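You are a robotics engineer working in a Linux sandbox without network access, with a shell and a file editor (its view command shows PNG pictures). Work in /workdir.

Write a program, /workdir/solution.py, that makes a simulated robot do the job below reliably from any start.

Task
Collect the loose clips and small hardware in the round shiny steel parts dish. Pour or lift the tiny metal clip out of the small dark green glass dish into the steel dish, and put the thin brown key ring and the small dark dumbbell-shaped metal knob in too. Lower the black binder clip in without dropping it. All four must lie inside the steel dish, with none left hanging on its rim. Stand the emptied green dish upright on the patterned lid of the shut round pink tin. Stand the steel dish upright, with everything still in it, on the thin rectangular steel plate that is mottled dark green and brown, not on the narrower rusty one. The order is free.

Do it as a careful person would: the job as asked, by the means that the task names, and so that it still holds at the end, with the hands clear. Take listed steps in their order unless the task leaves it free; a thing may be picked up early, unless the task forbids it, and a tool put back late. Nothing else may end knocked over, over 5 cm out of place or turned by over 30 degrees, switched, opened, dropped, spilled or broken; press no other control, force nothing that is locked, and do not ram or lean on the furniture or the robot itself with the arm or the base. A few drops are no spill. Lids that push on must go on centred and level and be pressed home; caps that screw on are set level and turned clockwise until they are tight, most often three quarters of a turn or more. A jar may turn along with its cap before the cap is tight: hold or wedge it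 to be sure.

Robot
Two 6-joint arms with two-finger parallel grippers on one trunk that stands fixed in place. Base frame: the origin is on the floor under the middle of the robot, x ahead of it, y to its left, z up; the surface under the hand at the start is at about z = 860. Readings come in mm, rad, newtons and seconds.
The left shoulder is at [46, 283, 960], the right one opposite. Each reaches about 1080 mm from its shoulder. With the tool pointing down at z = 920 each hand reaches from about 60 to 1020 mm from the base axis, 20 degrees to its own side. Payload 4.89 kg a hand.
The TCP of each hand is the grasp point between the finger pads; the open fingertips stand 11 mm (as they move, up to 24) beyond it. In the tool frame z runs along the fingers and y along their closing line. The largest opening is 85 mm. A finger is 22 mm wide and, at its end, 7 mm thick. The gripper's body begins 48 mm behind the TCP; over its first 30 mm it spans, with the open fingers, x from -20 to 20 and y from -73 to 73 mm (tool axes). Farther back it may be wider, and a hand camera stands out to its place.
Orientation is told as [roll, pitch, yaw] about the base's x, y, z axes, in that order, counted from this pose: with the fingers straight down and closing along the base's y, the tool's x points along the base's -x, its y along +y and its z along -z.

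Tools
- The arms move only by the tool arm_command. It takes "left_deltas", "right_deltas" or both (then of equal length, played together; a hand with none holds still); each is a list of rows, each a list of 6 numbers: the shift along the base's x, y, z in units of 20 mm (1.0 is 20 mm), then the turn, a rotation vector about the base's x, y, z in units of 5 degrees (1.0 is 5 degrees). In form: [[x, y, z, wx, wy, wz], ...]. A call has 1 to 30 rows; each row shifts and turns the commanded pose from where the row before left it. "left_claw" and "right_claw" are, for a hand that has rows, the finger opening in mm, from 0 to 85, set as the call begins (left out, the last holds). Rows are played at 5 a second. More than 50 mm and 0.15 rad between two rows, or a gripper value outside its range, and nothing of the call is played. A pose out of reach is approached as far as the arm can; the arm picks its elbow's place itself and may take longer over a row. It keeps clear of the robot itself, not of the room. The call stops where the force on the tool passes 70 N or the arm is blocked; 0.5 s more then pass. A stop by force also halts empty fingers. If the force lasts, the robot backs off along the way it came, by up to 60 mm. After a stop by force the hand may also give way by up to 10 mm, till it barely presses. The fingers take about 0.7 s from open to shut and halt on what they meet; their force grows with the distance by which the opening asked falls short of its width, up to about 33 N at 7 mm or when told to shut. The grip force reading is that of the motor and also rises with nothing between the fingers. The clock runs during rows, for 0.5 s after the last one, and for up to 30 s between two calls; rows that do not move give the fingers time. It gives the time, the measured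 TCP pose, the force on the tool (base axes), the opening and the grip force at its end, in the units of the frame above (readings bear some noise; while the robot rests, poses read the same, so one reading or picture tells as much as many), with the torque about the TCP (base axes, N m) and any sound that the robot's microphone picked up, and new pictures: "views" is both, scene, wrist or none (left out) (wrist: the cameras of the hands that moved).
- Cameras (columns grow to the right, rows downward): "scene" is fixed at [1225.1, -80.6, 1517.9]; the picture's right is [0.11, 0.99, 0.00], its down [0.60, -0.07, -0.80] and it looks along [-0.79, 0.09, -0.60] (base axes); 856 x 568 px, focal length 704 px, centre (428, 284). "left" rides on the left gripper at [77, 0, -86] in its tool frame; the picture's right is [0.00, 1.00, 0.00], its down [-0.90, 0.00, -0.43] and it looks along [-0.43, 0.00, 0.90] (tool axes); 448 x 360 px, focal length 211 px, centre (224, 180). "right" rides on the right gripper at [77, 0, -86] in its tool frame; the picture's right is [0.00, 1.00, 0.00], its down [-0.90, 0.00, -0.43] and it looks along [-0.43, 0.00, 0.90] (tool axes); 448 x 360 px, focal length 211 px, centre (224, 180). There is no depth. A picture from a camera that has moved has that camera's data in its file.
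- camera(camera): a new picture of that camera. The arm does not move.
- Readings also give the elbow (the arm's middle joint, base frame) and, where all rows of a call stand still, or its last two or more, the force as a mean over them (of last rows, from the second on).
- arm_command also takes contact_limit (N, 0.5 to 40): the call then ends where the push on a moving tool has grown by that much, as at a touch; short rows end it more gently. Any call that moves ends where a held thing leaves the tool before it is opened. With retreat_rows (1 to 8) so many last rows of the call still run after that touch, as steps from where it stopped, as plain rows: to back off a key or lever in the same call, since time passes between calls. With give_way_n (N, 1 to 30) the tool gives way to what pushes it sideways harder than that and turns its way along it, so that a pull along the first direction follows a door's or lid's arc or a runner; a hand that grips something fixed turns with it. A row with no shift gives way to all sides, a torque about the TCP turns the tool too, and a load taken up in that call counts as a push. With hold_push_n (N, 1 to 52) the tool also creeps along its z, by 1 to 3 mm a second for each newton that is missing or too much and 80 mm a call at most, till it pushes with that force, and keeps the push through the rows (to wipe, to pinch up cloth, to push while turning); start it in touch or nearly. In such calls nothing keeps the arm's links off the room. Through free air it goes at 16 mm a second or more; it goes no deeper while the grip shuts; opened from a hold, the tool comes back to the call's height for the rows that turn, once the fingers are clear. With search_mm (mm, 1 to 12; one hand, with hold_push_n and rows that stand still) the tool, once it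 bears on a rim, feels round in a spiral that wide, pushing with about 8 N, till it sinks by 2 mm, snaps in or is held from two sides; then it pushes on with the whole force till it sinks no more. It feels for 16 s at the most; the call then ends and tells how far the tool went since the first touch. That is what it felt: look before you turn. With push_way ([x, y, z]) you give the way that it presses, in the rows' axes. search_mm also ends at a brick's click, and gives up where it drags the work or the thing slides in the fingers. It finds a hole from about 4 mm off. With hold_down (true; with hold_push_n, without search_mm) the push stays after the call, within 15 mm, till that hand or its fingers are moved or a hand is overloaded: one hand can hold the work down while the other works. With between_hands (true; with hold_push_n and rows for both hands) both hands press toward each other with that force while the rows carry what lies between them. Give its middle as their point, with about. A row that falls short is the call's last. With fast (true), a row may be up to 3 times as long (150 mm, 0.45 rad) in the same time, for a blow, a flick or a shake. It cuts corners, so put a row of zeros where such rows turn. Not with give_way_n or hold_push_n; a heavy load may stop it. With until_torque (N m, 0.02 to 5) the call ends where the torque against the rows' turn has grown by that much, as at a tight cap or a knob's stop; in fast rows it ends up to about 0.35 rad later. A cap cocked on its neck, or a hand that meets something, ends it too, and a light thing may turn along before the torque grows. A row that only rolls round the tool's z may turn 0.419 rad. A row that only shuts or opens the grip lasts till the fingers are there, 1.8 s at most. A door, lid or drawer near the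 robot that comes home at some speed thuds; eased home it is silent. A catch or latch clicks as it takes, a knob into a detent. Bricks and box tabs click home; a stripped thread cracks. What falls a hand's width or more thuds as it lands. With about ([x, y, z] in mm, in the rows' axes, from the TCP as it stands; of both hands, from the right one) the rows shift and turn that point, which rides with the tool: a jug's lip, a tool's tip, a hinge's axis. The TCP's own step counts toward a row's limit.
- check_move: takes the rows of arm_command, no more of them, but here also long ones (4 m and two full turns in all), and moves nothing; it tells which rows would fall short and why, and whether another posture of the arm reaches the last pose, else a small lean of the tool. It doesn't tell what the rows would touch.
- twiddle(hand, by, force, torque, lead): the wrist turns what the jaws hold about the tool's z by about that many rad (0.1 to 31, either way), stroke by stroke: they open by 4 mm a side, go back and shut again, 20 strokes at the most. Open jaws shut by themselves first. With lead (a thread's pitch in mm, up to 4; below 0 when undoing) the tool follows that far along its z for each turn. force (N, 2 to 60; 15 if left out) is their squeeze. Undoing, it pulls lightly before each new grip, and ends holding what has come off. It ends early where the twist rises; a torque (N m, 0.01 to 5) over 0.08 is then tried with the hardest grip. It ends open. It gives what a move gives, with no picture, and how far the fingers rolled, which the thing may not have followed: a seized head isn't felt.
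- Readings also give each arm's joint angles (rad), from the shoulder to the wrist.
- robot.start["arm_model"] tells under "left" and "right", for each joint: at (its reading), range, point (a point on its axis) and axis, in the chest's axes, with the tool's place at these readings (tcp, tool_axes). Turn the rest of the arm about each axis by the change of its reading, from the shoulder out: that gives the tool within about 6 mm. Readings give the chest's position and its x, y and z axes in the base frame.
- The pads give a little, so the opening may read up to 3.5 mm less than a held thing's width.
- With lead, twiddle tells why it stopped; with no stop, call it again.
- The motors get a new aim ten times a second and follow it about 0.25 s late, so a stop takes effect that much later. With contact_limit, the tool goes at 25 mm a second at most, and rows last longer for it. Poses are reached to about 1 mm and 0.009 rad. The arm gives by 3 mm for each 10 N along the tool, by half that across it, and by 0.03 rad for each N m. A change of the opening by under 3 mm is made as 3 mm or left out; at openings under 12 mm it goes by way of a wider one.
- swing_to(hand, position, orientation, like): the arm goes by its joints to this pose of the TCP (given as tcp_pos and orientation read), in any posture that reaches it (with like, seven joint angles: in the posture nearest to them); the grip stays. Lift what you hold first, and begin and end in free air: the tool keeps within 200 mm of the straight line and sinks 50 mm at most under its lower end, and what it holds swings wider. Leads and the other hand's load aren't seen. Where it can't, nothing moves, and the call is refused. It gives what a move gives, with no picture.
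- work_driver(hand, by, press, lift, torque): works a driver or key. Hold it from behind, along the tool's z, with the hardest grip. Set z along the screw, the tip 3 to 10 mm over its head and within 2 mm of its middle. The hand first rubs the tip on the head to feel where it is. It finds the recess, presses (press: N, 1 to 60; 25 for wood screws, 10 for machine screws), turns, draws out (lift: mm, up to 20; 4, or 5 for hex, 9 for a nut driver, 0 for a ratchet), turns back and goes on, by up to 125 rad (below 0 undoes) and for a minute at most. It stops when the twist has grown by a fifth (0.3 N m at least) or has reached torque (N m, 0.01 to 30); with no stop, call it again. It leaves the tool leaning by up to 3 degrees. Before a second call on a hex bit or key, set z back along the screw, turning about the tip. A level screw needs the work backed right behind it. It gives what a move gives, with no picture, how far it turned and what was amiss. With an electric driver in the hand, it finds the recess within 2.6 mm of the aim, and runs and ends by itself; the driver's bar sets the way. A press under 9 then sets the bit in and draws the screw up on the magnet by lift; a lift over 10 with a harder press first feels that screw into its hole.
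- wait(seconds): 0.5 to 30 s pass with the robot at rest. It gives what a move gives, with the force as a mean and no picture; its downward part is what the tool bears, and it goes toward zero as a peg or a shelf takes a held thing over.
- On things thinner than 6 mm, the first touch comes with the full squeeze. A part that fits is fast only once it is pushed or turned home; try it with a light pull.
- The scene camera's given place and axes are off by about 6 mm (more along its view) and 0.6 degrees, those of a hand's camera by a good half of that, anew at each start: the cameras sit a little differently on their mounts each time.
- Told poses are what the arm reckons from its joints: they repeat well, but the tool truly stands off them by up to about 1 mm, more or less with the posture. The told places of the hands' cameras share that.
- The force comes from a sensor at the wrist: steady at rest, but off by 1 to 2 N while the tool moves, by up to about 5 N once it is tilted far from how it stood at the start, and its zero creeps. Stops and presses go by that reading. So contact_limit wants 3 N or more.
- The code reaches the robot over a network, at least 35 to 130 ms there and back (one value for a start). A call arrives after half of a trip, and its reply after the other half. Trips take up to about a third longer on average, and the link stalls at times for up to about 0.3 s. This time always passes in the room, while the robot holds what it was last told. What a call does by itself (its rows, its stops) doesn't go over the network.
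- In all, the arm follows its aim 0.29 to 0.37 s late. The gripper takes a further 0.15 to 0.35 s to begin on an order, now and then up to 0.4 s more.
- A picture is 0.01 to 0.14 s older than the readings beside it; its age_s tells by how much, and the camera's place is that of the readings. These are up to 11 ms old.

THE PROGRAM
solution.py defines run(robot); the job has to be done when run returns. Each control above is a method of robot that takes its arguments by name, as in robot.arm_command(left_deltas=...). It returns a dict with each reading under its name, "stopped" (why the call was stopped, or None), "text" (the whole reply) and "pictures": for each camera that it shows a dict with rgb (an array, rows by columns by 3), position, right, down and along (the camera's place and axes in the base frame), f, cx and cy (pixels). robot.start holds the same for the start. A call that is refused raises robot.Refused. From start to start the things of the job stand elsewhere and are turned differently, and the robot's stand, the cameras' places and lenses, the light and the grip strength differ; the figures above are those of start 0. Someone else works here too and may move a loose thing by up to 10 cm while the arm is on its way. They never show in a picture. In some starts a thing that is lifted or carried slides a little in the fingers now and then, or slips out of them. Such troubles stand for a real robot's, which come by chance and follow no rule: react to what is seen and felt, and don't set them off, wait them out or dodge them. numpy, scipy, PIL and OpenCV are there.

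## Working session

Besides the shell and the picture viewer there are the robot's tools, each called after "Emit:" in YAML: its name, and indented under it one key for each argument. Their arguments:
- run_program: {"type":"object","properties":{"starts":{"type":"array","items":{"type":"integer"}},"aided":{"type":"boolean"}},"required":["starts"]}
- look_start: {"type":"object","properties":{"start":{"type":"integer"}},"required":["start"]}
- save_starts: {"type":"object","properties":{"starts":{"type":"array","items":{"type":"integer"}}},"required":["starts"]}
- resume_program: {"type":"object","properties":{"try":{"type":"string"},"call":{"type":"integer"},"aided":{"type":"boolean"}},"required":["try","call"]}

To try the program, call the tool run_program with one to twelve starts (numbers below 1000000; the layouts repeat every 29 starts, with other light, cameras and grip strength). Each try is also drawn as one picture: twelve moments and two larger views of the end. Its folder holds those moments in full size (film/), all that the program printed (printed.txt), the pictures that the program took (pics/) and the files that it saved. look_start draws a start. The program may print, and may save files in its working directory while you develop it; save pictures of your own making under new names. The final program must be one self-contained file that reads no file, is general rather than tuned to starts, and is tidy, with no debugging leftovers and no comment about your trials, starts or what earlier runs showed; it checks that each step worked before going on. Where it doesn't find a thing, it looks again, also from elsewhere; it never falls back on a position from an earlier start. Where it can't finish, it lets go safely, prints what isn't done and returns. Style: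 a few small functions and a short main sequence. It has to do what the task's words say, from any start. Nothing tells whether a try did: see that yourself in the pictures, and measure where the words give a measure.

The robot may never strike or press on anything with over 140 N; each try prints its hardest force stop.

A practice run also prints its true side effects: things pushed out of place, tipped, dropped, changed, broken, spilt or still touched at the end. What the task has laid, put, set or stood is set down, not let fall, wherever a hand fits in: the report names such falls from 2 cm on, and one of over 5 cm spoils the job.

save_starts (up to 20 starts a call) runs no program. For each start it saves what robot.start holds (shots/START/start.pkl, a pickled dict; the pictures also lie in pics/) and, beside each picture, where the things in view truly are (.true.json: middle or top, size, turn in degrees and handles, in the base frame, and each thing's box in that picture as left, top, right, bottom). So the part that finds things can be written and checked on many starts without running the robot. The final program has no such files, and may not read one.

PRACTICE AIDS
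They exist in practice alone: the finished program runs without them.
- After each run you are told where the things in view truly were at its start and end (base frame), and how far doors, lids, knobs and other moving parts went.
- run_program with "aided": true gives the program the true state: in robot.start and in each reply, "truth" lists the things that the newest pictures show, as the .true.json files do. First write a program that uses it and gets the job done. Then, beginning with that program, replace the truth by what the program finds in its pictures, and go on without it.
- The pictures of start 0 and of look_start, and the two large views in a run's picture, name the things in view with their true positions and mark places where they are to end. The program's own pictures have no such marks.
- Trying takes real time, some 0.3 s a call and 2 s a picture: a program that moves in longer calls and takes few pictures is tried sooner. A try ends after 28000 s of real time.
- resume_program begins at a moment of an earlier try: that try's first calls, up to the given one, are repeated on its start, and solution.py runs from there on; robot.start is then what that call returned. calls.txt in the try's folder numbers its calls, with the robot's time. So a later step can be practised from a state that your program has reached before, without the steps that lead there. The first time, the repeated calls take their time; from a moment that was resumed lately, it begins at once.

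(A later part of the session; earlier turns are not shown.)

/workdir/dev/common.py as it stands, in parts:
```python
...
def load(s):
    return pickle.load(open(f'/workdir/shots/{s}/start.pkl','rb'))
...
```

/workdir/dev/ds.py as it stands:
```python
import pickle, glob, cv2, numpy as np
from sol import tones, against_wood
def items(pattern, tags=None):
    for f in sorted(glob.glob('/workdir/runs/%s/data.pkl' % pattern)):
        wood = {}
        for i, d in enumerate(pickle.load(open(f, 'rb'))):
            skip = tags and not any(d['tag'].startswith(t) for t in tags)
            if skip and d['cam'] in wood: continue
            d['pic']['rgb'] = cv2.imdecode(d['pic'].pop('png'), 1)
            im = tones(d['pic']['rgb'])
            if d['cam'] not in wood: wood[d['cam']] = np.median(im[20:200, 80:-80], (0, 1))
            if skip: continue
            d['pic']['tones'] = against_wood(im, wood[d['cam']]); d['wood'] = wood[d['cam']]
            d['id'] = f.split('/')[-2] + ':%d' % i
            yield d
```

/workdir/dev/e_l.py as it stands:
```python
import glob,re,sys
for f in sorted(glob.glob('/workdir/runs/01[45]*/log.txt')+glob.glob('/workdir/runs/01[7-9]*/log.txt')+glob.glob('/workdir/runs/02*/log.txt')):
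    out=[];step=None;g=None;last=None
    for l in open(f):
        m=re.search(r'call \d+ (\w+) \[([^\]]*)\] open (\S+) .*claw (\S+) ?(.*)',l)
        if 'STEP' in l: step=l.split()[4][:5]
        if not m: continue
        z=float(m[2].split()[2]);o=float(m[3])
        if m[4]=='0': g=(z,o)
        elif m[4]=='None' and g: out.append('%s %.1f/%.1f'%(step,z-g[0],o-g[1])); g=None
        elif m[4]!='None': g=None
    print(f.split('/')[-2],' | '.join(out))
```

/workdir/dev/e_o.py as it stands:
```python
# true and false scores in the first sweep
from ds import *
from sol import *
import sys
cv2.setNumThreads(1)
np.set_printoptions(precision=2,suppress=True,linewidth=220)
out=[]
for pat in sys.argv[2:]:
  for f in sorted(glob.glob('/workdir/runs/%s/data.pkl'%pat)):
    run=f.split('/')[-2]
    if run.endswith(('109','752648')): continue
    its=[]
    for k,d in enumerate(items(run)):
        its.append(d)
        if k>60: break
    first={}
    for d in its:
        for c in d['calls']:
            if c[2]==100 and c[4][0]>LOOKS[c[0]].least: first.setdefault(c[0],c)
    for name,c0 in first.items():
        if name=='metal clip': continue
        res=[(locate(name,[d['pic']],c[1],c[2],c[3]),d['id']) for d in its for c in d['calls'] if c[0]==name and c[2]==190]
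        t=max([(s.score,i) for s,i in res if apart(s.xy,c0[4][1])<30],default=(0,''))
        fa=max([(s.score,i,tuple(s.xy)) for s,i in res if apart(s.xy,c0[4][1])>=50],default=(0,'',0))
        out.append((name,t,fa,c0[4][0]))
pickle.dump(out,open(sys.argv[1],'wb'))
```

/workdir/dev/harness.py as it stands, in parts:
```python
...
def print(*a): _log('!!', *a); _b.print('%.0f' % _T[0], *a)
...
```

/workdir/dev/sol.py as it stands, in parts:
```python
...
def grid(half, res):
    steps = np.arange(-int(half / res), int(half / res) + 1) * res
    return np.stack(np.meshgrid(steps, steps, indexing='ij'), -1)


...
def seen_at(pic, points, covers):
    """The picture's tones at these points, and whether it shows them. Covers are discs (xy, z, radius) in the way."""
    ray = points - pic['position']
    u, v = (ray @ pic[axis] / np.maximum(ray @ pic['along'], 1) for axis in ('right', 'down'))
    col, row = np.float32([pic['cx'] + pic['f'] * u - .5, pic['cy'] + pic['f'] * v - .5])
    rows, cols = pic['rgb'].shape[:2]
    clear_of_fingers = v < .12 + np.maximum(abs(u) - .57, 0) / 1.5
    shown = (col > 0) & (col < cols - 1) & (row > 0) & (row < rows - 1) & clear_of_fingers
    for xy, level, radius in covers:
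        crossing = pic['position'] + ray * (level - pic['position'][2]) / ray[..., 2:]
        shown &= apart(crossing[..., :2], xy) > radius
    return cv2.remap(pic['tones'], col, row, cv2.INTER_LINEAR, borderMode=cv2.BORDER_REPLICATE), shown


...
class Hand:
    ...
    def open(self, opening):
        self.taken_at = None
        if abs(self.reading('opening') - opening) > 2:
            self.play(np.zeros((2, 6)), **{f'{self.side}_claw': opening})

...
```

Emit:
run_program:
  starts: [752648,735593,53925,375046,769157,332331,165727,292748]

```text
start 752648: the program ran to its end; ended at 370 s after 195 calls; force stops 0; side effects: none; picture: runs/019_start752648/film.png
truly, at the start (base frame, mm): binder clip middle [724.0, -295.0, 871.0], turned 96.0 degrees; steel parts dish middle [447.0, 8.0, 881.0], turned -94.0 degrees; metal clip middle [550.0, 200.0, 868.0], turned 90.0 degrees; key ring middle [527.0, -211.0, 864.0], turned -163.0 degrees; metal knob middle [716.0, 151.0, 871.0], turned 90.0 degrees; dark green dish middle [550.0, 200.0, 866.0], turned 90.0 degrees; tin lid middle [682.0, 323.0, 876.0], turned 90.0 degrees; green steel plate middle [708.0, -328.0, 861.0], turned 85.0 degrees; clip jaw middle [547.0, 197.0, 872.0], turned to -0.0 degrees (shut 0.0, open 25.0); scale pan middle [695.0, 25.0, 972.0], slid to 0.0 (shut 0.0, open 20.0); round tin middle [682.0, 323.0, 869.0], turned 90.0 degrees; black power test lead middle [629.0, 482.0, 883.0]; long bolt middle [711.0, -87.0, 868.0], turned 90.0 degrees; clip handle middle [736.0, -294.0, 873.0], turned to -0.0 degrees (shut 0.0, open 32.0); gasket eye middle [757.0, -126.0, 871.0], turned 88.0 degrees; round steel block middle [692.0, 101.0, 877.0], turned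 90.0 degrees
truly, at the end (base frame, mm): binder clip middle [720.0, -300.0, 885.0], turned -2.0 degrees; steel parts dish middle [707.0, -327.0, 883.0], turned -95.0 degrees; metal clip middle [701.0, -355.0, 879.0], turned 47.0 degrees; key ring middle [674.0, -329.0, 880.0], turned 92.0 degrees; metal knob middle [728.0, -351.0, 887.0], turned 87.0 degrees; dark green dish middle [682.0, 322.0, 885.0], turned 89.0 degrees; tin lid middle [682.0, 323.0, 876.0], turned 90.0 degrees; green steel plate middle [708.0, -328.0, 861.0], turned 85.0 degrees; black power test lead middle [629.0, 482.0, 883.0]; hinge leaf middle [638.0, -488.0, 862.0], turned 76.0 degrees; figure-eight plug middle [650.0, -600.0, 897.0], turned 90.0 degrees; hinge leaf middle [650.0, -452.0, 862.0], turned 98.0 degrees; hinge leaf middle [651.0, -524.0, 862.0], turned 110.0 degrees; clip jaw middle [697.0, -355.0, 883.0], turned to -0.0 degrees (shut 0.0, open 25.0); round tin middle [682.0, 323.0, 869.0], turned 90.0 degrees
truly, parts that move: clip jaw turns from 0 (shut) to 25 (open) degrees: -0 at the start, -0 to -0 on the way, -0 at the end; scale pan slides from 0 (shut) to 20 (open) mm: 0 at the start, 0 to 0 on the way, 0 at the end; clip handle turns from 0 (shut) to 32 (open) degrees: -0 at the start, -0 to 0.1 on the way, -0 at the end; supply switch turns from -12 (shut) to 12 (open) degrees: -12 at the start, -12 to -12 on the way, -12 at the end; up key slides from 0 (shut) to 1 (open) mm: -0 at the start, -0 to -0 on the way, -0 at the end; preset store key slides from 0 (shut) to 1 (open) mm: -0 at the start, -0 to -0 on the way, -0 at the end; right key slides from 0 (shut) to 1 (open) mm: -0 at the start, -0 to -0 on the way, -0 at the end
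370 All done.

start 735593: the program ran to its end; ended at 388 s after 195 calls; force stops 0; side effects: none; picture: runs/019_start735593/film.png
truly, at the start (base frame, mm): binder clip middle [689.0, -209.0, 871.0], turned 7.0 degrees; steel parts dish middle [417.0, 22.0, 881.0], turned -5.0 degrees; metal clip middle [600.0, 250.0, 868.0], turned 90.0 degrees; key ring middle [430.0, -250.0, 864.0], turned -173.0 degrees; metal knob middle [766.0, 201.0, 871.0], turned 90.0 degrees; dark green dish middle [600.0, 250.0, 866.0], turned 90.0 degrees; tin lid middle [732.0, 373.0, 876.0], turned 90.0 degrees; green steel plate middle [656.0, -193.0, 861.0], turned -4.0 degrees; clip jaw middle [597.0, 247.0, 872.0], turned to -0.0 degrees (shut 0.0, open 25.0); clip handle middle [691.0, -220.0, 873.0], turned to -0.0 degrees (shut 0.0, open 32.0); hinge leaf middle [700.0, -402.0, 862.0], turned 98.0 degrees; scale pan middle [745.0, 75.0, 972.0], slid to 0.0 (shut 0.0, open 20.0); round tin middle [732.0, 373.0, 869.0], turned 90.0 degrees; hinge leaf middle [688.0, -438.0, 862.0], turned 76.0 degrees; long bolt middle [761.0, -37.0, 868.0], turned 90.0 degrees; black power test lead middle [679.0, 532.0, 883.0]
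truly, at the end (base frame, mm): binder clip middle [656.0, -164.0, 885.0], turned 7.0 degrees; steel parts dish middle [650.0, -191.0, 883.0], turned 0.0 degrees; metal clip middle [646.0, -220.0, 879.0], turned 53.0 degrees; key ring middle [617.0, -198.0, 880.0], turned 97.0 degrees; metal knob middle [673.0, -213.0, 887.0], turned 94.0 degrees; dark green dish middle [731.0, 373.0, 885.0], turned 88.0 degrees; tin lid middle [732.0, 373.0, 876.0], turned 90.0 degrees; green steel plate middle [656.0, -193.0, 861.0], turned -4.0 degrees; black power test lead middle [679.0, 532.0, 883.0]; figure-eight plug middle [700.0, -550.0, 897.0], turned 90.0 degrees; hinge leaf middle [688.0, -438.0, 862.0], turned 76.0 degrees; hinge leaf middle [701.0, -474.0, 862.0], turned 110.0 degrees; mains plug middle [633.0, -740.0, 930.0], turned 90.0 degrees; hinge leaf middle [700.0, -402.0, 862.0], turned 98.0 degrees; clip jaw middle [642.0, -220.0, 883.0], turned to -0.0 degrees (shut 0.0, open 25.0)
truly, parts that move: clip jaw turns from 0 (shut) to 25 (open) degrees: -0 at the start, -0 to -0 on the way, -0 at the end; clip handle turns from 0 (shut) to 32 (open) degrees: -0 at the start, -0 to -0 on the way, -0 at the end; scale pan slides from 0 (shut) to 20 (open) mm: 0 at the start, 0 to 0 on the way, 0 at the end; supply switch turns from -12 (shut) to 12 (open) degrees: -12 at the start, -12 to -12 on the way, -12 at the end; preset store key slides from 0 (shut) to 1 (open) mm: -0 at the start, -0 to -0 on the way, -0 at the end; up key slides from 0 (shut) to 1 (open) mm: -0 at the start, -0 to -0 on the way, -0 at the end; right key slides from 0 (shut) to 1 (open) mm: -0 at the start, -0 to -0 on the way, -0 at the end
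388 All done.

start 53925: the program ran to its end; ended at 381 s after 195 calls; force stops 0; side effects: none; picture: runs/019_start53925/film.png
truly, at the start (base frame, mm): binder clip middle [511.0, -261.0, 871.0], turned -77.0 degrees; steel parts dish middle [506.0, 112.0, 881.0], turned -178.0 degrees; metal clip middle [600.0, 250.0, 868.0], turned 90.0 degrees; key ring middle [553.0, -96.0, 864.0], turned 152.0 degrees; metal knob middle [766.0, 201.0, 871.0], turned 90.0 degrees; dark green dish middle [600.0, 250.0, 866.0], turned 90.0 degrees; tin lid middle [732.0, 373.0, 876.0], turned 90.0 degrees; green steel plate middle [523.0, -226.0, 861.0], turned -88.0 degrees; clip jaw middle [597.0, 247.0, 872.0], turned to -0.0 degrees (shut 0.0, open 25.0); clip handle middle [499.0, -263.0, 873.0], turned to -0.0 degrees (shut 0.0, open 32.0); scale pan middle [745.0, 75.0, 972.0], slid to 0.0 (shut 0.0, open 20.0); round tin middle [732.0, 373.0, 869.0], turned 90.0 degrees; black power test lead middle [679.0, 532.0, 883.0]; round steel block middle [742.0, 151.0, 877.0], turned 90.0 degrees; long bolt middle [761.0, -37.0, 868.0], turned 90.0 degrees; spring scale middle [766.0, 73.0, 904.0], turned 84.0 degrees
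truly, at the end (base frame, mm): binder clip middle [538.0, -200.0, 885.0], turned -2.0 degrees; steel parts dish middle [524.0, -225.0, 883.0], turned -179.0 degrees; metal clip middle [519.0, -253.0, 879.0], turned 48.0 degrees; key ring middle [491.0, -230.0, 880.0], turned 91.0 degrees; metal knob middle [547.0, -250.0, 887.0], turned 87.0 degrees; dark green dish middle [732.0, 375.0, 885.0], turned 89.0 degrees; tin lid middle [732.0, 373.0, 876.0], turned 90.0 degrees; green steel plate middle [523.0, -226.0, 861.0], turned -88.0 degrees; clip jaw middle [515.0, -253.0, 883.0], turned to -0.0 degrees (shut 0.0, open 25.0); clip handle middle [538.0, -212.0, 887.0], turned to -0.0 degrees (shut 0.0, open 32.0); black power test lead middle [679.0, 532.0, 883.0]; figure-eight plug middle [700.0, -550.0, 897.0], turned 90.0 degrees; hinge leaf middle [688.0, -438.0, 862.0], turned 76.0 degrees; hinge leaf middle [701.0, -474.0, 862.0], turned 110.0 degrees
truly, parts that move: clip jaw turns from 0 (shut) to 25 (open) degrees: -0 at the start, -0 to -0 on the way, -0 at the end; clip handle turns from 0 (shut) to 32 (open) degrees: -0 at the start, -0 to -0 on the way, -0 at the end; scale pan slides from 0 (shut) to 20 (open) mm: 0 at the start, 0 to 0 on the way, 0 at the end; supply switch turns from -12 (shut) to 12 (open) degrees: -12 at the start, -12 to -12 on the way, -12 at the end; preset store key slides from 0 (shut) to 1 (open) mm: -0 at the start, -0 to -0 on the way, -0 at the end; up key slides from 0 (shut) to 1 (open) mm: -0 at the start, -0 to -0 on the way, -0 at the end; right key slides from 0 (shut) to 1 (open) mm: -0 at the start, -0 to -0 on the way, -0 at the end; all channels key slides from 0 (shut) to 1 (open) mm: -0 at the start, -0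 to -0 on the way, -0 at the end
381 All done.

start 375046: the program ran to its end; ended at 373 s after 193 calls; force stops 0; side effects: none; picture: runs/019_start375046/film.png
truly, at the start (base frame, mm): binder clip middle [630.0, -172.0, 871.0], turned 87.0 degrees; steel parts dish middle [358.0, -43.0, 881.0], turned 35.0 degrees; metal clip middle [550.0, 200.0, 868.0], turned 90.0 degrees; key ring middle [460.0, -233.0, 864.0], turned -170.0 degrees; metal knob middle [716.0, 151.0, 871.0], turned 90.0 degrees; dark green dish middle [550.0, 200.0, 866.0], turned 90.0 degrees; tin lid middle [682.0, 323.0, 876.0], turned 90.0 degrees; green steel plate middle [609.0, -202.0, 861.0], turned 75.0 degrees; clip handle middle [642.0, -173.0, 873.0], turned to -0.0 degrees (shut 0.0, open 32.0); clip jaw middle [547.0, 197.0, 872.0], turned to -0.0 degrees (shut 0.0, open 25.0); scale pan middle [695.0, 25.0, 972.0], slid to 0.0 (shut 0.0, open 20.0); round tin middle [682.0, 323.0, 869.0], turned 90.0 degrees; long bolt middle [711.0, -87.0, 868.0], turned 90.0 degrees; black power test lead middle [629.0, 482.0, 883.0]; spring scale middle [716.0, 23.0, 904.0], turned 84.0 degrees; round steel block middle [692.0, 101.0, 877.0], turned 90.0 degrees
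truly, at the end (base frame, mm): binder clip middle [620.0, -174.0, 885.0], turned -1.0 degrees; steel parts dish middle [608.0, -201.0, 883.0], turned 34.0 degrees; key ring middle [576.0, -205.0, 880.0], turned 92.0 degrees; metal knob middle [630.0, -226.0, 887.0], turned 87.0 degrees; dark green dish middle [681.0, 324.0, 885.0], turned 89.0 degrees; tin lid middle [682.0, 323.0, 876.0], turned 90.0 degrees; green steel plate middle [609.0, -202.0, 861.0], turned 76.0 degrees; black power test lead middle [629.0, 482.0, 883.0]; hinge leaf middle [638.0, -488.0, 862.0], turned 76.0 degrees; hinge leaf middle [650.0, -452.0, 862.0], turned 98.0 degrees; hinge leaf middle [651.0, -524.0, 862.0], turned 110.0 degrees; clip jaw middle [599.0, -229.0, 883.0], turned to -0.0 degrees (shut 0.0, open 25.0); round tin middle [682.0, 323.0, 869.0], turned 90.0 degrees
truly, parts that move: clip handle turns from 0 (shut) to 32 (open) degrees: -0 at the start, -0 to -0 on the way, -0 at the end; clip jaw turns from 0 (shut) to 25 (open) degrees: -0 at the start, -0 to -0 on the way, -0 at the end; scale pan slides from 0 (shut) to 20 (open) mm: 0 at the start, 0 to 0 on the way, 0 at the end; supply switch turns from -12 (shut) to 12 (open) degrees: -12 at the start, -12 to -12 on the way, -12 at the end; home key slides from 0 (shut) to 1 (open) mm: -0 at the start, -0 to -0 on the way, -0 at the end; blue up key slides from 0 (shut) to 1 (open) mm: -0 at the start, -0 to -0 on the way, -0 at the end; blue right key slides from 0 (shut) to 1 (open) mm: -0 at the start, -0 to -0 on the way, -0 at the end
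373 All done.

start 769157: the program ran to its end; ended at 366 s after 193 calls; force stops 0; side effects: none; picture: runs/019_start769157/film.png
truly, at the start (base frame, mm): binder clip middle [644.0, -354.0, 871.0], turned -68.0 degrees; steel parts dish middle [423.0, -18.0, 881.0], turned 101.0 degrees; metal clip middle [550.0, 150.0, 868.0], turned 90.0 degrees; key ring middle [427.0, -204.0, 864.0], turned -161.0 degrees; metal knob middle [716.0, 101.0, 871.0], turned 90.0 degrees; dark green dish middle [550.0, 150.0, 866.0], turned 90.0 degrees; tin lid middle [682.0, 273.0, 876.0], turned 90.0 degrees; green steel plate middle [651.0, -318.0, 861.0], turned -80.0 degrees; clip jaw middle [547.0, 147.0, 872.0], turned to -0.0 degrees (shut 0.0, open 25.0); scale pan middle [695.0, -25.0, 972.0], slid to 0.0 (shut 0.0, open 20.0); round steel block middle [692.0, 51.0, 877.0], turned 90.0 degrees; round tin middle [682.0, 273.0, 869.0], turned 90.0 degrees; clip handle middle [633.0, -358.0, 873.0], turned to -0.0 degrees (shut 0.0, open 32.0); spring scale middle [716.0, -27.0, 904.0], turned 84.0 degrees; long bolt middle [711.0, -137.0, 868.0], turned 90.0 degrees; black power test lead middle [629.0, 432.0, 883.0]
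truly, at the end (base frame, mm): binder clip middle [661.0, -291.0, 885.0], turned 0.0 degrees; steel parts dish middle [651.0, -317.0, 883.0], turned 103.0 degrees; metal clip middle [647.0, -344.0, 879.0], turned 49.0 degrees; key ring middle [619.0, -321.0, 880.0], turned 93.0 degrees; metal knob middle [675.0, -341.0, 887.0], turned 90.0 degrees; dark green dish middle [683.0, 274.0, 885.0], turned 89.0 degrees; tin lid middle [682.0, 273.0, 876.0], turned 90.0 degrees; green steel plate middle [651.0, -318.0, 861.0], turned -80.0 degrees; black power test lead middle [629.0, 432.0, 883.0]; hinge leaf middle [638.0, -538.0, 862.0], turned 76.0 degrees; hinge leaf middle [650.0, -502.0, 862.0], turned 98.0 degrees; clip jaw middle [643.0, -344.0, 883.0], turned to -0.0 degrees (shut 0.0, open 25.0); hinge leaf middle [651.0, -574.0, 862.0], turned 110.0 degrees; clip handle middle [661.0, -303.0, 887.0], turned to -0.0 degrees (shut 0.0, open 32.0)
truly, parts that move: clip jaw turns from 0 (shut) to 25 (open) degrees: -0 at the start, -0 to -0 on the way, -0 at the end; scale pan slides from 0 (shut) to 20 (open) mm: 0 at the start, 0 to 0 on the way, 0 at the end; clip handle turns from 0 (shut) to 32 (open) degrees: -0 at the start, -0 to -0 on the way, -0 at the end; supply switch turns from -12 (shut) to 12 (open) degrees: -12 at the start, -12 to -12 on the way, -12 at the end; preset store key slides from 0 (shut) to 1 (open) mm: -0 at the start, -0 to -0 on the way, -0 at the end; home key slides from 0 (shut) to 1 (open) mm: -0 at the start, -0 to -0 on the way, -0 at the end
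366 All done.

start 332331: the program ran to its end; ended at 378 s after 193 calls; force stops 0; side effects: none; picture: runs/019_start332331/film.png
truly, at the start (base frame, mm): binder clip middle [618.0, -272.0, 871.0], turned -30.0 degrees; steel parts dish middle [492.0, -10.0, 881.0], turned 161.0 degrees; metal clip middle [600.0, 200.0, 868.0], turned 90.0 degrees; key ring middle [410.0, -167.0, 864.0], turned 119.0 degrees; metal knob middle [766.0, 151.0, 871.0], turned 90.0 degrees; dark green dish middle [600.0, 200.0, 866.0], turned 90.0 degrees; tin lid middle [732.0, 323.0, 876.0], turned 90.0 degrees; green steel plate middle [601.0, -239.0, 861.0], turned -41.0 degrees; clip handle middle [612.0, -282.0, 873.0], turned to -0.0 degrees (shut 0.0, open 32.0); clip jaw middle [597.0, 197.0, 872.0], turned to -0.0 degrees (shut 0.0, open 25.0); scale pan middle [745.0, 25.0, 972.0], slid to 0.0 (shut 0.0, open 20.0); long bolt middle [761.0, -87.0, 868.0], turned 90.0 degrees; hinge leaf middle [700.0, -452.0, 862.0], turned 98.0 degrees; round tin middle [732.0, 323.0, 869.0], turned 90.0 degrees; black power test lead middle [679.0, 482.0, 883.0]; hinge leaf middle [688.0, -488.0, 862.0], turned 76.0 degrees
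truly, at the end (base frame, mm): binder clip middle [618.0, -211.0, 885.0], turned -1.0 degrees; steel parts dish middle [604.0, -238.0, 883.0], turned 158.0 degrees; metal clip middle [600.0, -265.0, 879.0], turned 46.0 degrees; key ring middle [573.0, -240.0, 880.0], turned 91.0 degrees; metal knob middle [625.0, -263.0, 887.0], turned 87.0 degrees; dark green dish middle [733.0, 323.0, 885.0], turned 90.0 degrees; tin lid middle [732.0, 323.0, 876.0], turned 90.0 degrees; green steel plate middle [601.0, -239.0, 861.0], turned -41.0 degrees; clip jaw middle [596.0, -265.0, 883.0], turned to -0.0 degrees (shut 0.0, open 25.0); black power test lead middle [679.0, 482.0, 883.0]; hinge leaf middle [688.0, -488.0, 862.0], turned 76.0 degrees; figure-eight plug middle [700.0, -600.0, 897.0], turned 90.0 degrees; hinge leaf middle [700.0, -452.0, 862.0], turned 98.0 degrees; hinge leaf middle [701.0, -524.0, 862.0], turned 110.0 degrees; clip handle middle [618.0, -223.0, 887.0], turned to -0.0 degrees (shut 0.0, open 32.0)
truly, parts that move: clip handle turns from 0 (shut) to 32 (open) degrees: -0 at the start, -0 to -0 on the way, -0 at the end; clip jaw turns from 0 (shut) to 25 (open) degrees: -0 at the start, -0 to -0 on the way, -0 at the end; scale pan slides from 0 (shut) to 20 (open) mm: 0 at the start, 0 to 0 on the way, 0 at the end; supply switch turns from -12 (shut) to 12 (open) degrees: -12 at the start, -12 to -12 on the way, -12 at the end; home key slides from 0 (shut) to 1 (open) mm: -0 at the start, -0 to -0 on the way, -0 at the end; preset store key slides from 0 (shut) to 1 (open) mm: -0 at the start, -0 to -0 on the way, -0 at the end
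378 All done.

start 165727: the program ran to its end; ended at 373 s after 196 calls; force stops 0; side effects: none; picture: runs/019_start165727/film.png
truly, at the start (base frame, mm): binder clip middle [533.0, -316.0, 871.0], turned -134.0 degrees; steel parts dish middle [301.0, 136.0, 881.0], turned -157.0 degrees; metal clip middle [500.0, 200.0, 868.0], turned 90.0 degrees; key ring middle [403.0, -161.0, 864.0], turned 142.0 degrees; metal knob middle [666.0, 151.0, 871.0], turned 90.0 degrees; dark green dish middle [500.0, 200.0, 866.0], turned 90.0 degrees; tin lid middle [632.0, 323.0, 876.0], turned 90.0 degrees; green steel plate middle [569.0, -307.0, 861.0], turned -145.0 degrees; round tin middle [632.0, 323.0, 869.0], turned 90.0 degrees; black power test lead middle [579.0, 482.0, 883.0]; wrapped cable hank middle [729.0, 225.0, 882.0], turned 90.0 degrees; scale pan middle [645.0, 25.0, 972.0], slid to 0.0 (shut 0.0, open 20.0); clip jaw middle [497.0, 197.0, 872.0], turned to -0.0 degrees (shut 0.0, open 25.0); thin black lead middle [841.0, 263.0, 881.0]; round steel block middle [642.0, 101.0, 877.0], turned 90.0 degrees; black video test lead middle [834.0, 490.0, 874.0]
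truly, at the end (base frame, mm): binder clip middle [579.0, -281.0, 885.0], turned 1.0 degrees; steel parts dish middle [567.0, -308.0, 883.0], turned -154.0 degrees; metal clip middle [563.0, -337.0, 879.0], turned 51.0 degrees; key ring middle [535.0, -314.0, 880.0], turned 93.0 degrees; metal knob middle [590.0, -332.0, 887.0], turned 91.0 degrees; dark green dish middle [632.0, 324.0, 885.0], turned 89.0 degrees; tin lid middle [632.0, 323.0, 876.0], turned 90.0 degrees; green steel plate middle [569.0, -307.0, 861.0], turned -145.0 degrees; black power test lead middle [579.0, 482.0, 883.0]; clip jaw middle [558.0, -338.0, 883.0], turned to -0.0 degrees (shut 0.0, open 25.0); hinge leaf middle [588.0, -488.0, 862.0], turned 76.0 degrees; figure-eight plug middle [600.0, -600.0, 897.0], turned 90.0 degrees; hinge leaf middle [600.0, -452.0, 862.0], turned 98.0 degrees; hinge leaf middle [601.0, -524.0, 862.0], turned 110.0 degrees; clip handle middle [580.0, -293.0, 887.0], turned to -0.0 degrees (shut 0.0, open 32.0); round tin middle [632.0, 323.0, 869.0], turned 90.0 degrees
truly, parts that move: scale pan slides from 0 (shut) to 20 (open) mm: 0 at the start, 0 to 0 on the way, 0 at the end; clip jaw turns from 0 (shut) to 25 (open) degrees: -0 at the start, -0 to -0 on the way, -0 at the end; clip handle turns from 0 (shut) to 32 (open) degrees: -0 at the start, -0 to -0 on the way, -0 at the end; supply switch turns from -12 (shut) to 12 (open) degrees: -12 at the start, -12 to -12 on the way, -12 at the end; preset store key slides from 0 (shut) to 1 (open) mm: -0 at the start, -0 to -0 on the way, -0 at the end; home key slides from 0 (shut) to 1 (open) mm: -0 at the start, -0 to -0 on the way, -0 at the end
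373 All done.

start 292748: the program ran to its end; ended at 415 s after 218 calls; force stops 0; side effects: none; picture: runs/019_start292748/film.png
truly, at the start (base frame, mm): binder clip middle [668.0, -269.0, 871.0], turned -158.0 degrees; steel parts dish middle [542.0, -89.0, 881.0], turned -18.0 degrees; metal clip middle [600.0, 200.0, 868.0], turned 90.0 degrees; key ring middle [518.0, -230.0, 864.0], turned 52.0 degrees; metal knob middle [766.0, 151.0, 871.0], turned 90.0 degrees; dark green dish middle [600.0, 200.0, 866.0], turned 90.0 degrees; tin lid middle [732.0, 323.0, 876.0], turned 90.0 degrees; green steel plate middle [704.0, -276.0, 861.0], turned -169.0 degrees; clip handle middle [663.0, -259.0, 873.0], turned to -0.0 degrees (shut 0.0, open 32.0); clip jaw middle [597.0, 198.0, 872.0], turned to -0.0 degrees (shut 0.0, open 25.0); hinge leaf middle [700.0, -452.0, 862.0], turned 98.0 degrees; hinge leaf middle [688.0, -488.0, 862.0], turned 76.0 degrees; scale pan middle [745.0, 25.0, 972.0], slid to 0.0 (shut 0.0, open 20.0); hinge leaf middle [701.0, -523.0, 862.0], turned 110.0 degrees; figure-eight plug middle [700.0, -600.0, 897.0], turned 90.0 degrees; round steel block middle [742.0, 102.0, 877.0], turned 90.0 degrees
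truly, at the end (base frame, mm): binder clip middle [709.0, -249.0, 885.0], turned 6.0 degrees; steel parts dish middle [702.0, -277.0, 883.0], turned -4.0 degrees; metal clip middle [699.0, -304.0, 879.0], turned 55.0 degrees; key ring middle [671.0, -281.0, 880.0], turned 100.0 degrees; metal knob middle [724.0, -297.0, 887.0], turned 95.0 degrees; dark green dish middle [731.0, 324.0, 885.0], turned 90.0 degrees; tin lid middle [732.0, 323.0, 876.0], turned 90.0 degrees; green steel plate middle [704.0, -276.0, 861.0], turned -169.0 degrees; black power test lead middle [679.0, 483.0, 883.0]; hinge leaf middle [688.0, -488.0, 862.0], turned 76.0 degrees; hinge leaf middle [700.0, -452.0, 862.0], turned 98.0 degrees; hinge leaf middle [701.0, -523.0, 862.0], turned 110.0 degrees; clip jaw middle [694.0, -304.0, 883.0], turned to -0.0 degrees (shut 0.0, open 25.0)
truly, parts that move: clip handle turns from 0 (shut) to 32 (open) degrees: -0 at the start, -0 to -0 on the way, -0 at the end; clip jaw turns from 0 (shut) to 25 (open) degrees: -0 at the start, -0 to -0 on the way, -0 at the end; scale pan slides from 0 (shut) to 20 (open) mm: 0 at the start, 0 to 0 on the way, 0 at the end; supply switch turns from -12 (shut) to 12 (open) degrees: -12 at the start, -12 to -12 on the way, -12 at the end; up key slides from 0 (shut) to 1 (open) mm: -0 at the start, -0 to -0 on the way, -0 at the end; preset store key slides from 0 (shut) to 1 (open) mm: -0 at the start, -0 to -0 on the way, -0 at the end; home key slides from 0 (shut) to 1 (open) mm: -0 at the start, -0 to -0 on the way, -0 at the end
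115 Could not put the key ring in the steel dish: the steel dish is out of sight
415 All done.
```

```bash
cd /workdir; dev/show 019_start292748 60 150; cat dev/o1.txt; ls -la dev/h0.pkl; python - <<'EOF'
import pickle,numpy as np
np.set_printoptions(precision=2,suppress=True,linewidth=220)
o=pickle.load(open('/workdir/dev/h0.pkl','rb'))
for n in sorted({x[0] for x in o}):
    v=[x for x in o if x[0]==n]; t=np.array([x[1][0] for x in v]); f=np.array([x[2][0] for x in v]); c=np.array([x[3] for x in v])
    print(n,len(v),'sweep true',np.percentile(t,[0,10,50]),'false',np.percentile(f,[50,90,100]),'margin',np.sort(t-f)[:3],'close',np.percentile(c,[0,10,50]), v[f.argmax()][2])
EOF
python dev/e_l.py | grep 019_
```

```text
  65.0   locate steel dish r 100 at [543. -88.] -> 0.74 [544.5 -89.5] 0  pic 22
  96.4   locate key ring r 100 at [ 534. -212.] -> 0.59 [ 534.  -210.5] 56  pic 23
 102.2   call 54 right [ 534.9 -210.4 1030.4] open 26.4 F [0.5, -1.3, -0.4] claw 26 
 108.1   call 57 right [ 534.  -210.2  883.5] open 26.4 F [0.0, -0.5, 0.5]  touch
 110.7   call 59 right [ 534.2 -210.2  884.6] open 7.9 F [0.1, -0.9, 1.6] claw 0 
 115.4   locate steel dish r 120 at [544. -90.] -> 0.14 [ 531.  -116.5] 0  pic 24
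 115.4 !! Could not put the key ring in the steel dish: the steel dish is out of sight
 124.8   call 68 right [ 534.  -209.6  884.5] open 7.9 F [0.6, -0.8, 0.3]  touch
 126.3   call 69 right [ 533.9 -209.6  884.5] open 24.0 F [0.4, -0.7, 0.1] claw 23.9 
 130.3   locate steel dish r 100 at [544. -90.] -> 0.78 [525.   5.] 0  pic 25
 136.9   locate steel dish r 100 at [525.   5.] -> 0.74 [523.5   5. ] 0  pic 26
 142.7   locate key ring r 100 at [ 534. -210.] -> 0.65 [ 534. -212.] 56  pic 27
019_start165727 key 14.3/0.0 | metal 8.9/0.0 | knob 13.8/0.0 | binde 12.4/0.0 | green 19.3/0.0 | steel 1.7/0.0
019_start292748 key -0.1/0.0 | key 13.6/0.0 | metal 9.2/0.0 | knob 14.2/0.0 | binde 12.2/0.0 | green 18.9/0.0 | steel 1.4/0.0
019_start332331 key 14.2/0.0 | metal 8.9/0.0 | knob 14.2/0.0 | binde 12.3/0.0 | green 18.7/0.0 | steel 1.6/0.0
019_start375046 key 14.1/0.0 | metal 9.2/0.0 | knob 14.0/0.0 | binde 12.5/0.0 | green 19.4/0.0 | steel 2.1/0.0
019_start53925 key 14.2/0.0 | metal 9.0/0.0 | knob 13.8/0.0 | binde 12.0/0.0 | green 19.2/0.0 | steel 2.2/0.0
019_start735593 key 13.8/0.0 | metal 9.2/0.0 | knob 14.2/0.0 | binde 12.1/0.0 | green 18.7/0.0 | steel 2.0/0.0
019_start752648 key 13.9/0.0 | metal 9.0/0.0 | knob 14.1/0.0 | binde 11.9/0.0 | green 19.1/0.0 | steel 2.2/0.0
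019_start769157 key 14.0/0.0 | metal 9.0/0.0 | knob 14.0/0.0 | binde 12.4/0.0 | green 19.3/0.0 | steel 1.5/0.0ls: cannot access 'dev/h0.pkl': No such file or directory
Traceback (most recent call last):
  File "<stdin>", line 3, in <module>
FileNotFoundError: [Errno 2] No such file or directory: '/workdir/dev/h0.pkl'
```

```bash
cd /workdir; for i in $(seq 55); do [ -f dev/h0.pkl ] && break; sleep 10; done; pgrep -af e_o.py; cat dev/o1.txt; cat > dev/r_o.py <<'EOF'
import pickle,numpy as np
np.set_printoptions(precision=2,suppress=True,linewidth=220)
o=pickle.load(open('/workdir/dev/h0.pkl','rb'))
for n in sorted({x[0] for x in o}):
    v=[x for x in o if x[0]==n]; t=np.array([x[1][0] for x in v]); f=np.array([x[2][0] for x in v]); c=np.array([x[3] for x in v])
    print(n,len(v),'sweep true',np.percentile(t,[0,10,50]),'false',np.percentile(f,[50,90,100]),'margin',np.sort(t-f)[:3],'close',np.percentile(c,[0,10,50]), v[f.argmax()][2][1], np.round(v[f.argmax()][2][2]))
EOF
python dev/r_o.py
```

```text
  File "/workdir/dev/r_o.py", line 3, in <module>
    o=pickle.load(open('/workdir/dev/h0.pkl','rb'))
                  ~~~~^^^^^^^^^^^^^^^^^^^^^^^^^^^^
FileNotFoundError: [Errno 2] No such file or directory: '/workdir/dev/h0.pkl'
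```

```bash
cd /workdir; ps -o etime,time,pcpu,rss -p 5447; for i in $(seq 56); do [ -f dev/h0.pkl ] && break; sleep 10; done; ps -o etime,time,pcpu,rss -p 5447; python dev/r_o.py
```

```text
    ELAPSED     TIME %CPU   RSS
      23:10 00:19:51 85.7 276848
    ELAPSED     TIME %CPU   RSS
binder clip 26 sweep true [0.55 0.59 0.65] false [0.47 0.51 0.55] margin [0.03 0.05 0.08] close [0.63 0.67 0.73] 015_start112:18 [ 735. -134.]
green dish 26 sweep true [0.68 0.76 0.79] false [0.43 0.5  0.55] margin [0.26 0.26 0.28] close [0.77 0.78 0.79] 014_start102:13 [742.  58.]
key ring 26 sweep true [0.38 0.46 0.54] false [0.31 0.34 0.35] margin [0.08 0.09 0.1 ] close [0.47 0.51 0.57] 015_start110:11 [615. 472.]
knob 26 sweep true [0.7  0.74 0.78] false [0.64 0.72 0.74] margin [0.02 0.02 0.06] close [0.67 0.77 0.81] 017_start502873:21 [ 794. -276.]
plate 26 sweep true [0.68 0.74 0.78] false [0.41 0.44 0.47] margin [0.24 0.32 0.32] close [0.75 0.77 0.82] 015_start115:20 [ 608. -388.]
steel dish 26 sweep true [0.71 0.76 0.8 ] false [0.38 0.42 0.44] margin [0.33 0.34 0.34] close [0.7  0.74 0.77] 014_start103:16 [ 792. -160.]
tin 26 sweep true [0.54 0.57 0.74] false [0.1  0.14 0.15] margin [0.42 0.48 0.49] close [0.71 0.74 0.75] 017_start735593:18 [ 826. -238.]
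```

```bash
cd /workdir/dev; cat > e_q.py <<'EOF'
from ds import *
from sol import *
o=pickle.load(open('h0.pkl','rb'))
def crop(id_,xy,txt,half=40):
    run,k=id_.split(':')
    for i,d in enumerate(items(run)):
        if i==int(k): break
    p=d['pic']; pts=np.insert(grid(half,half/100)+xy,2,871,-1); ray=pts-p['position']
    u,v=(ray@p[a]/(ray@p['along']) for a in ('right','down'))
    im=cv2.remap(p['rgb'],np.float32(p['cx']+p['f']*u-.5),np.float32(p['cy']+p['f']*v-.5),cv2.INTER_CUBIC)[:200,:200,::-1].copy()
    cv2.putText(im,txt,(3,15),0,.45,(0,255,255),1); cv2.putText(im,'%d %d'%tuple(xy),(3,190),0,.45,(0,255,255),1); return im
rows=[]
for n,half,cnt in (('knob',40,12),('binder clip',60,6)):
    v=sorted([x for x in o if x[0]==n],key=lambda x:-x[2][0])[:cnt]
    rows+=[crop(x[2][1],np.array(x[2][2]),'%.2f/%.2f %s'%(x[2][0],x[1][0],x[2][1][9:]),half) for x in v]
for run in ('017_start502873','017_start804708','015_start114','019_start752648','014_start101','017_start920469'):
    for d in items(run,['put the knob']):
        c=[c for c in d['calls'] if c[0]=='knob' and c[2]==100]
        if c: rows.append(crop(d['id'],c[0][4][1],'%.2f %s'%(c[0][4][0],run[9:]))); break
cv2.imwrite('a.png',np.vstack([np.hstack(rows[i:i+6]) for i in range(0,len(rows),6)]))
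EOF
python e_q.py
```

```text
(no output)
```

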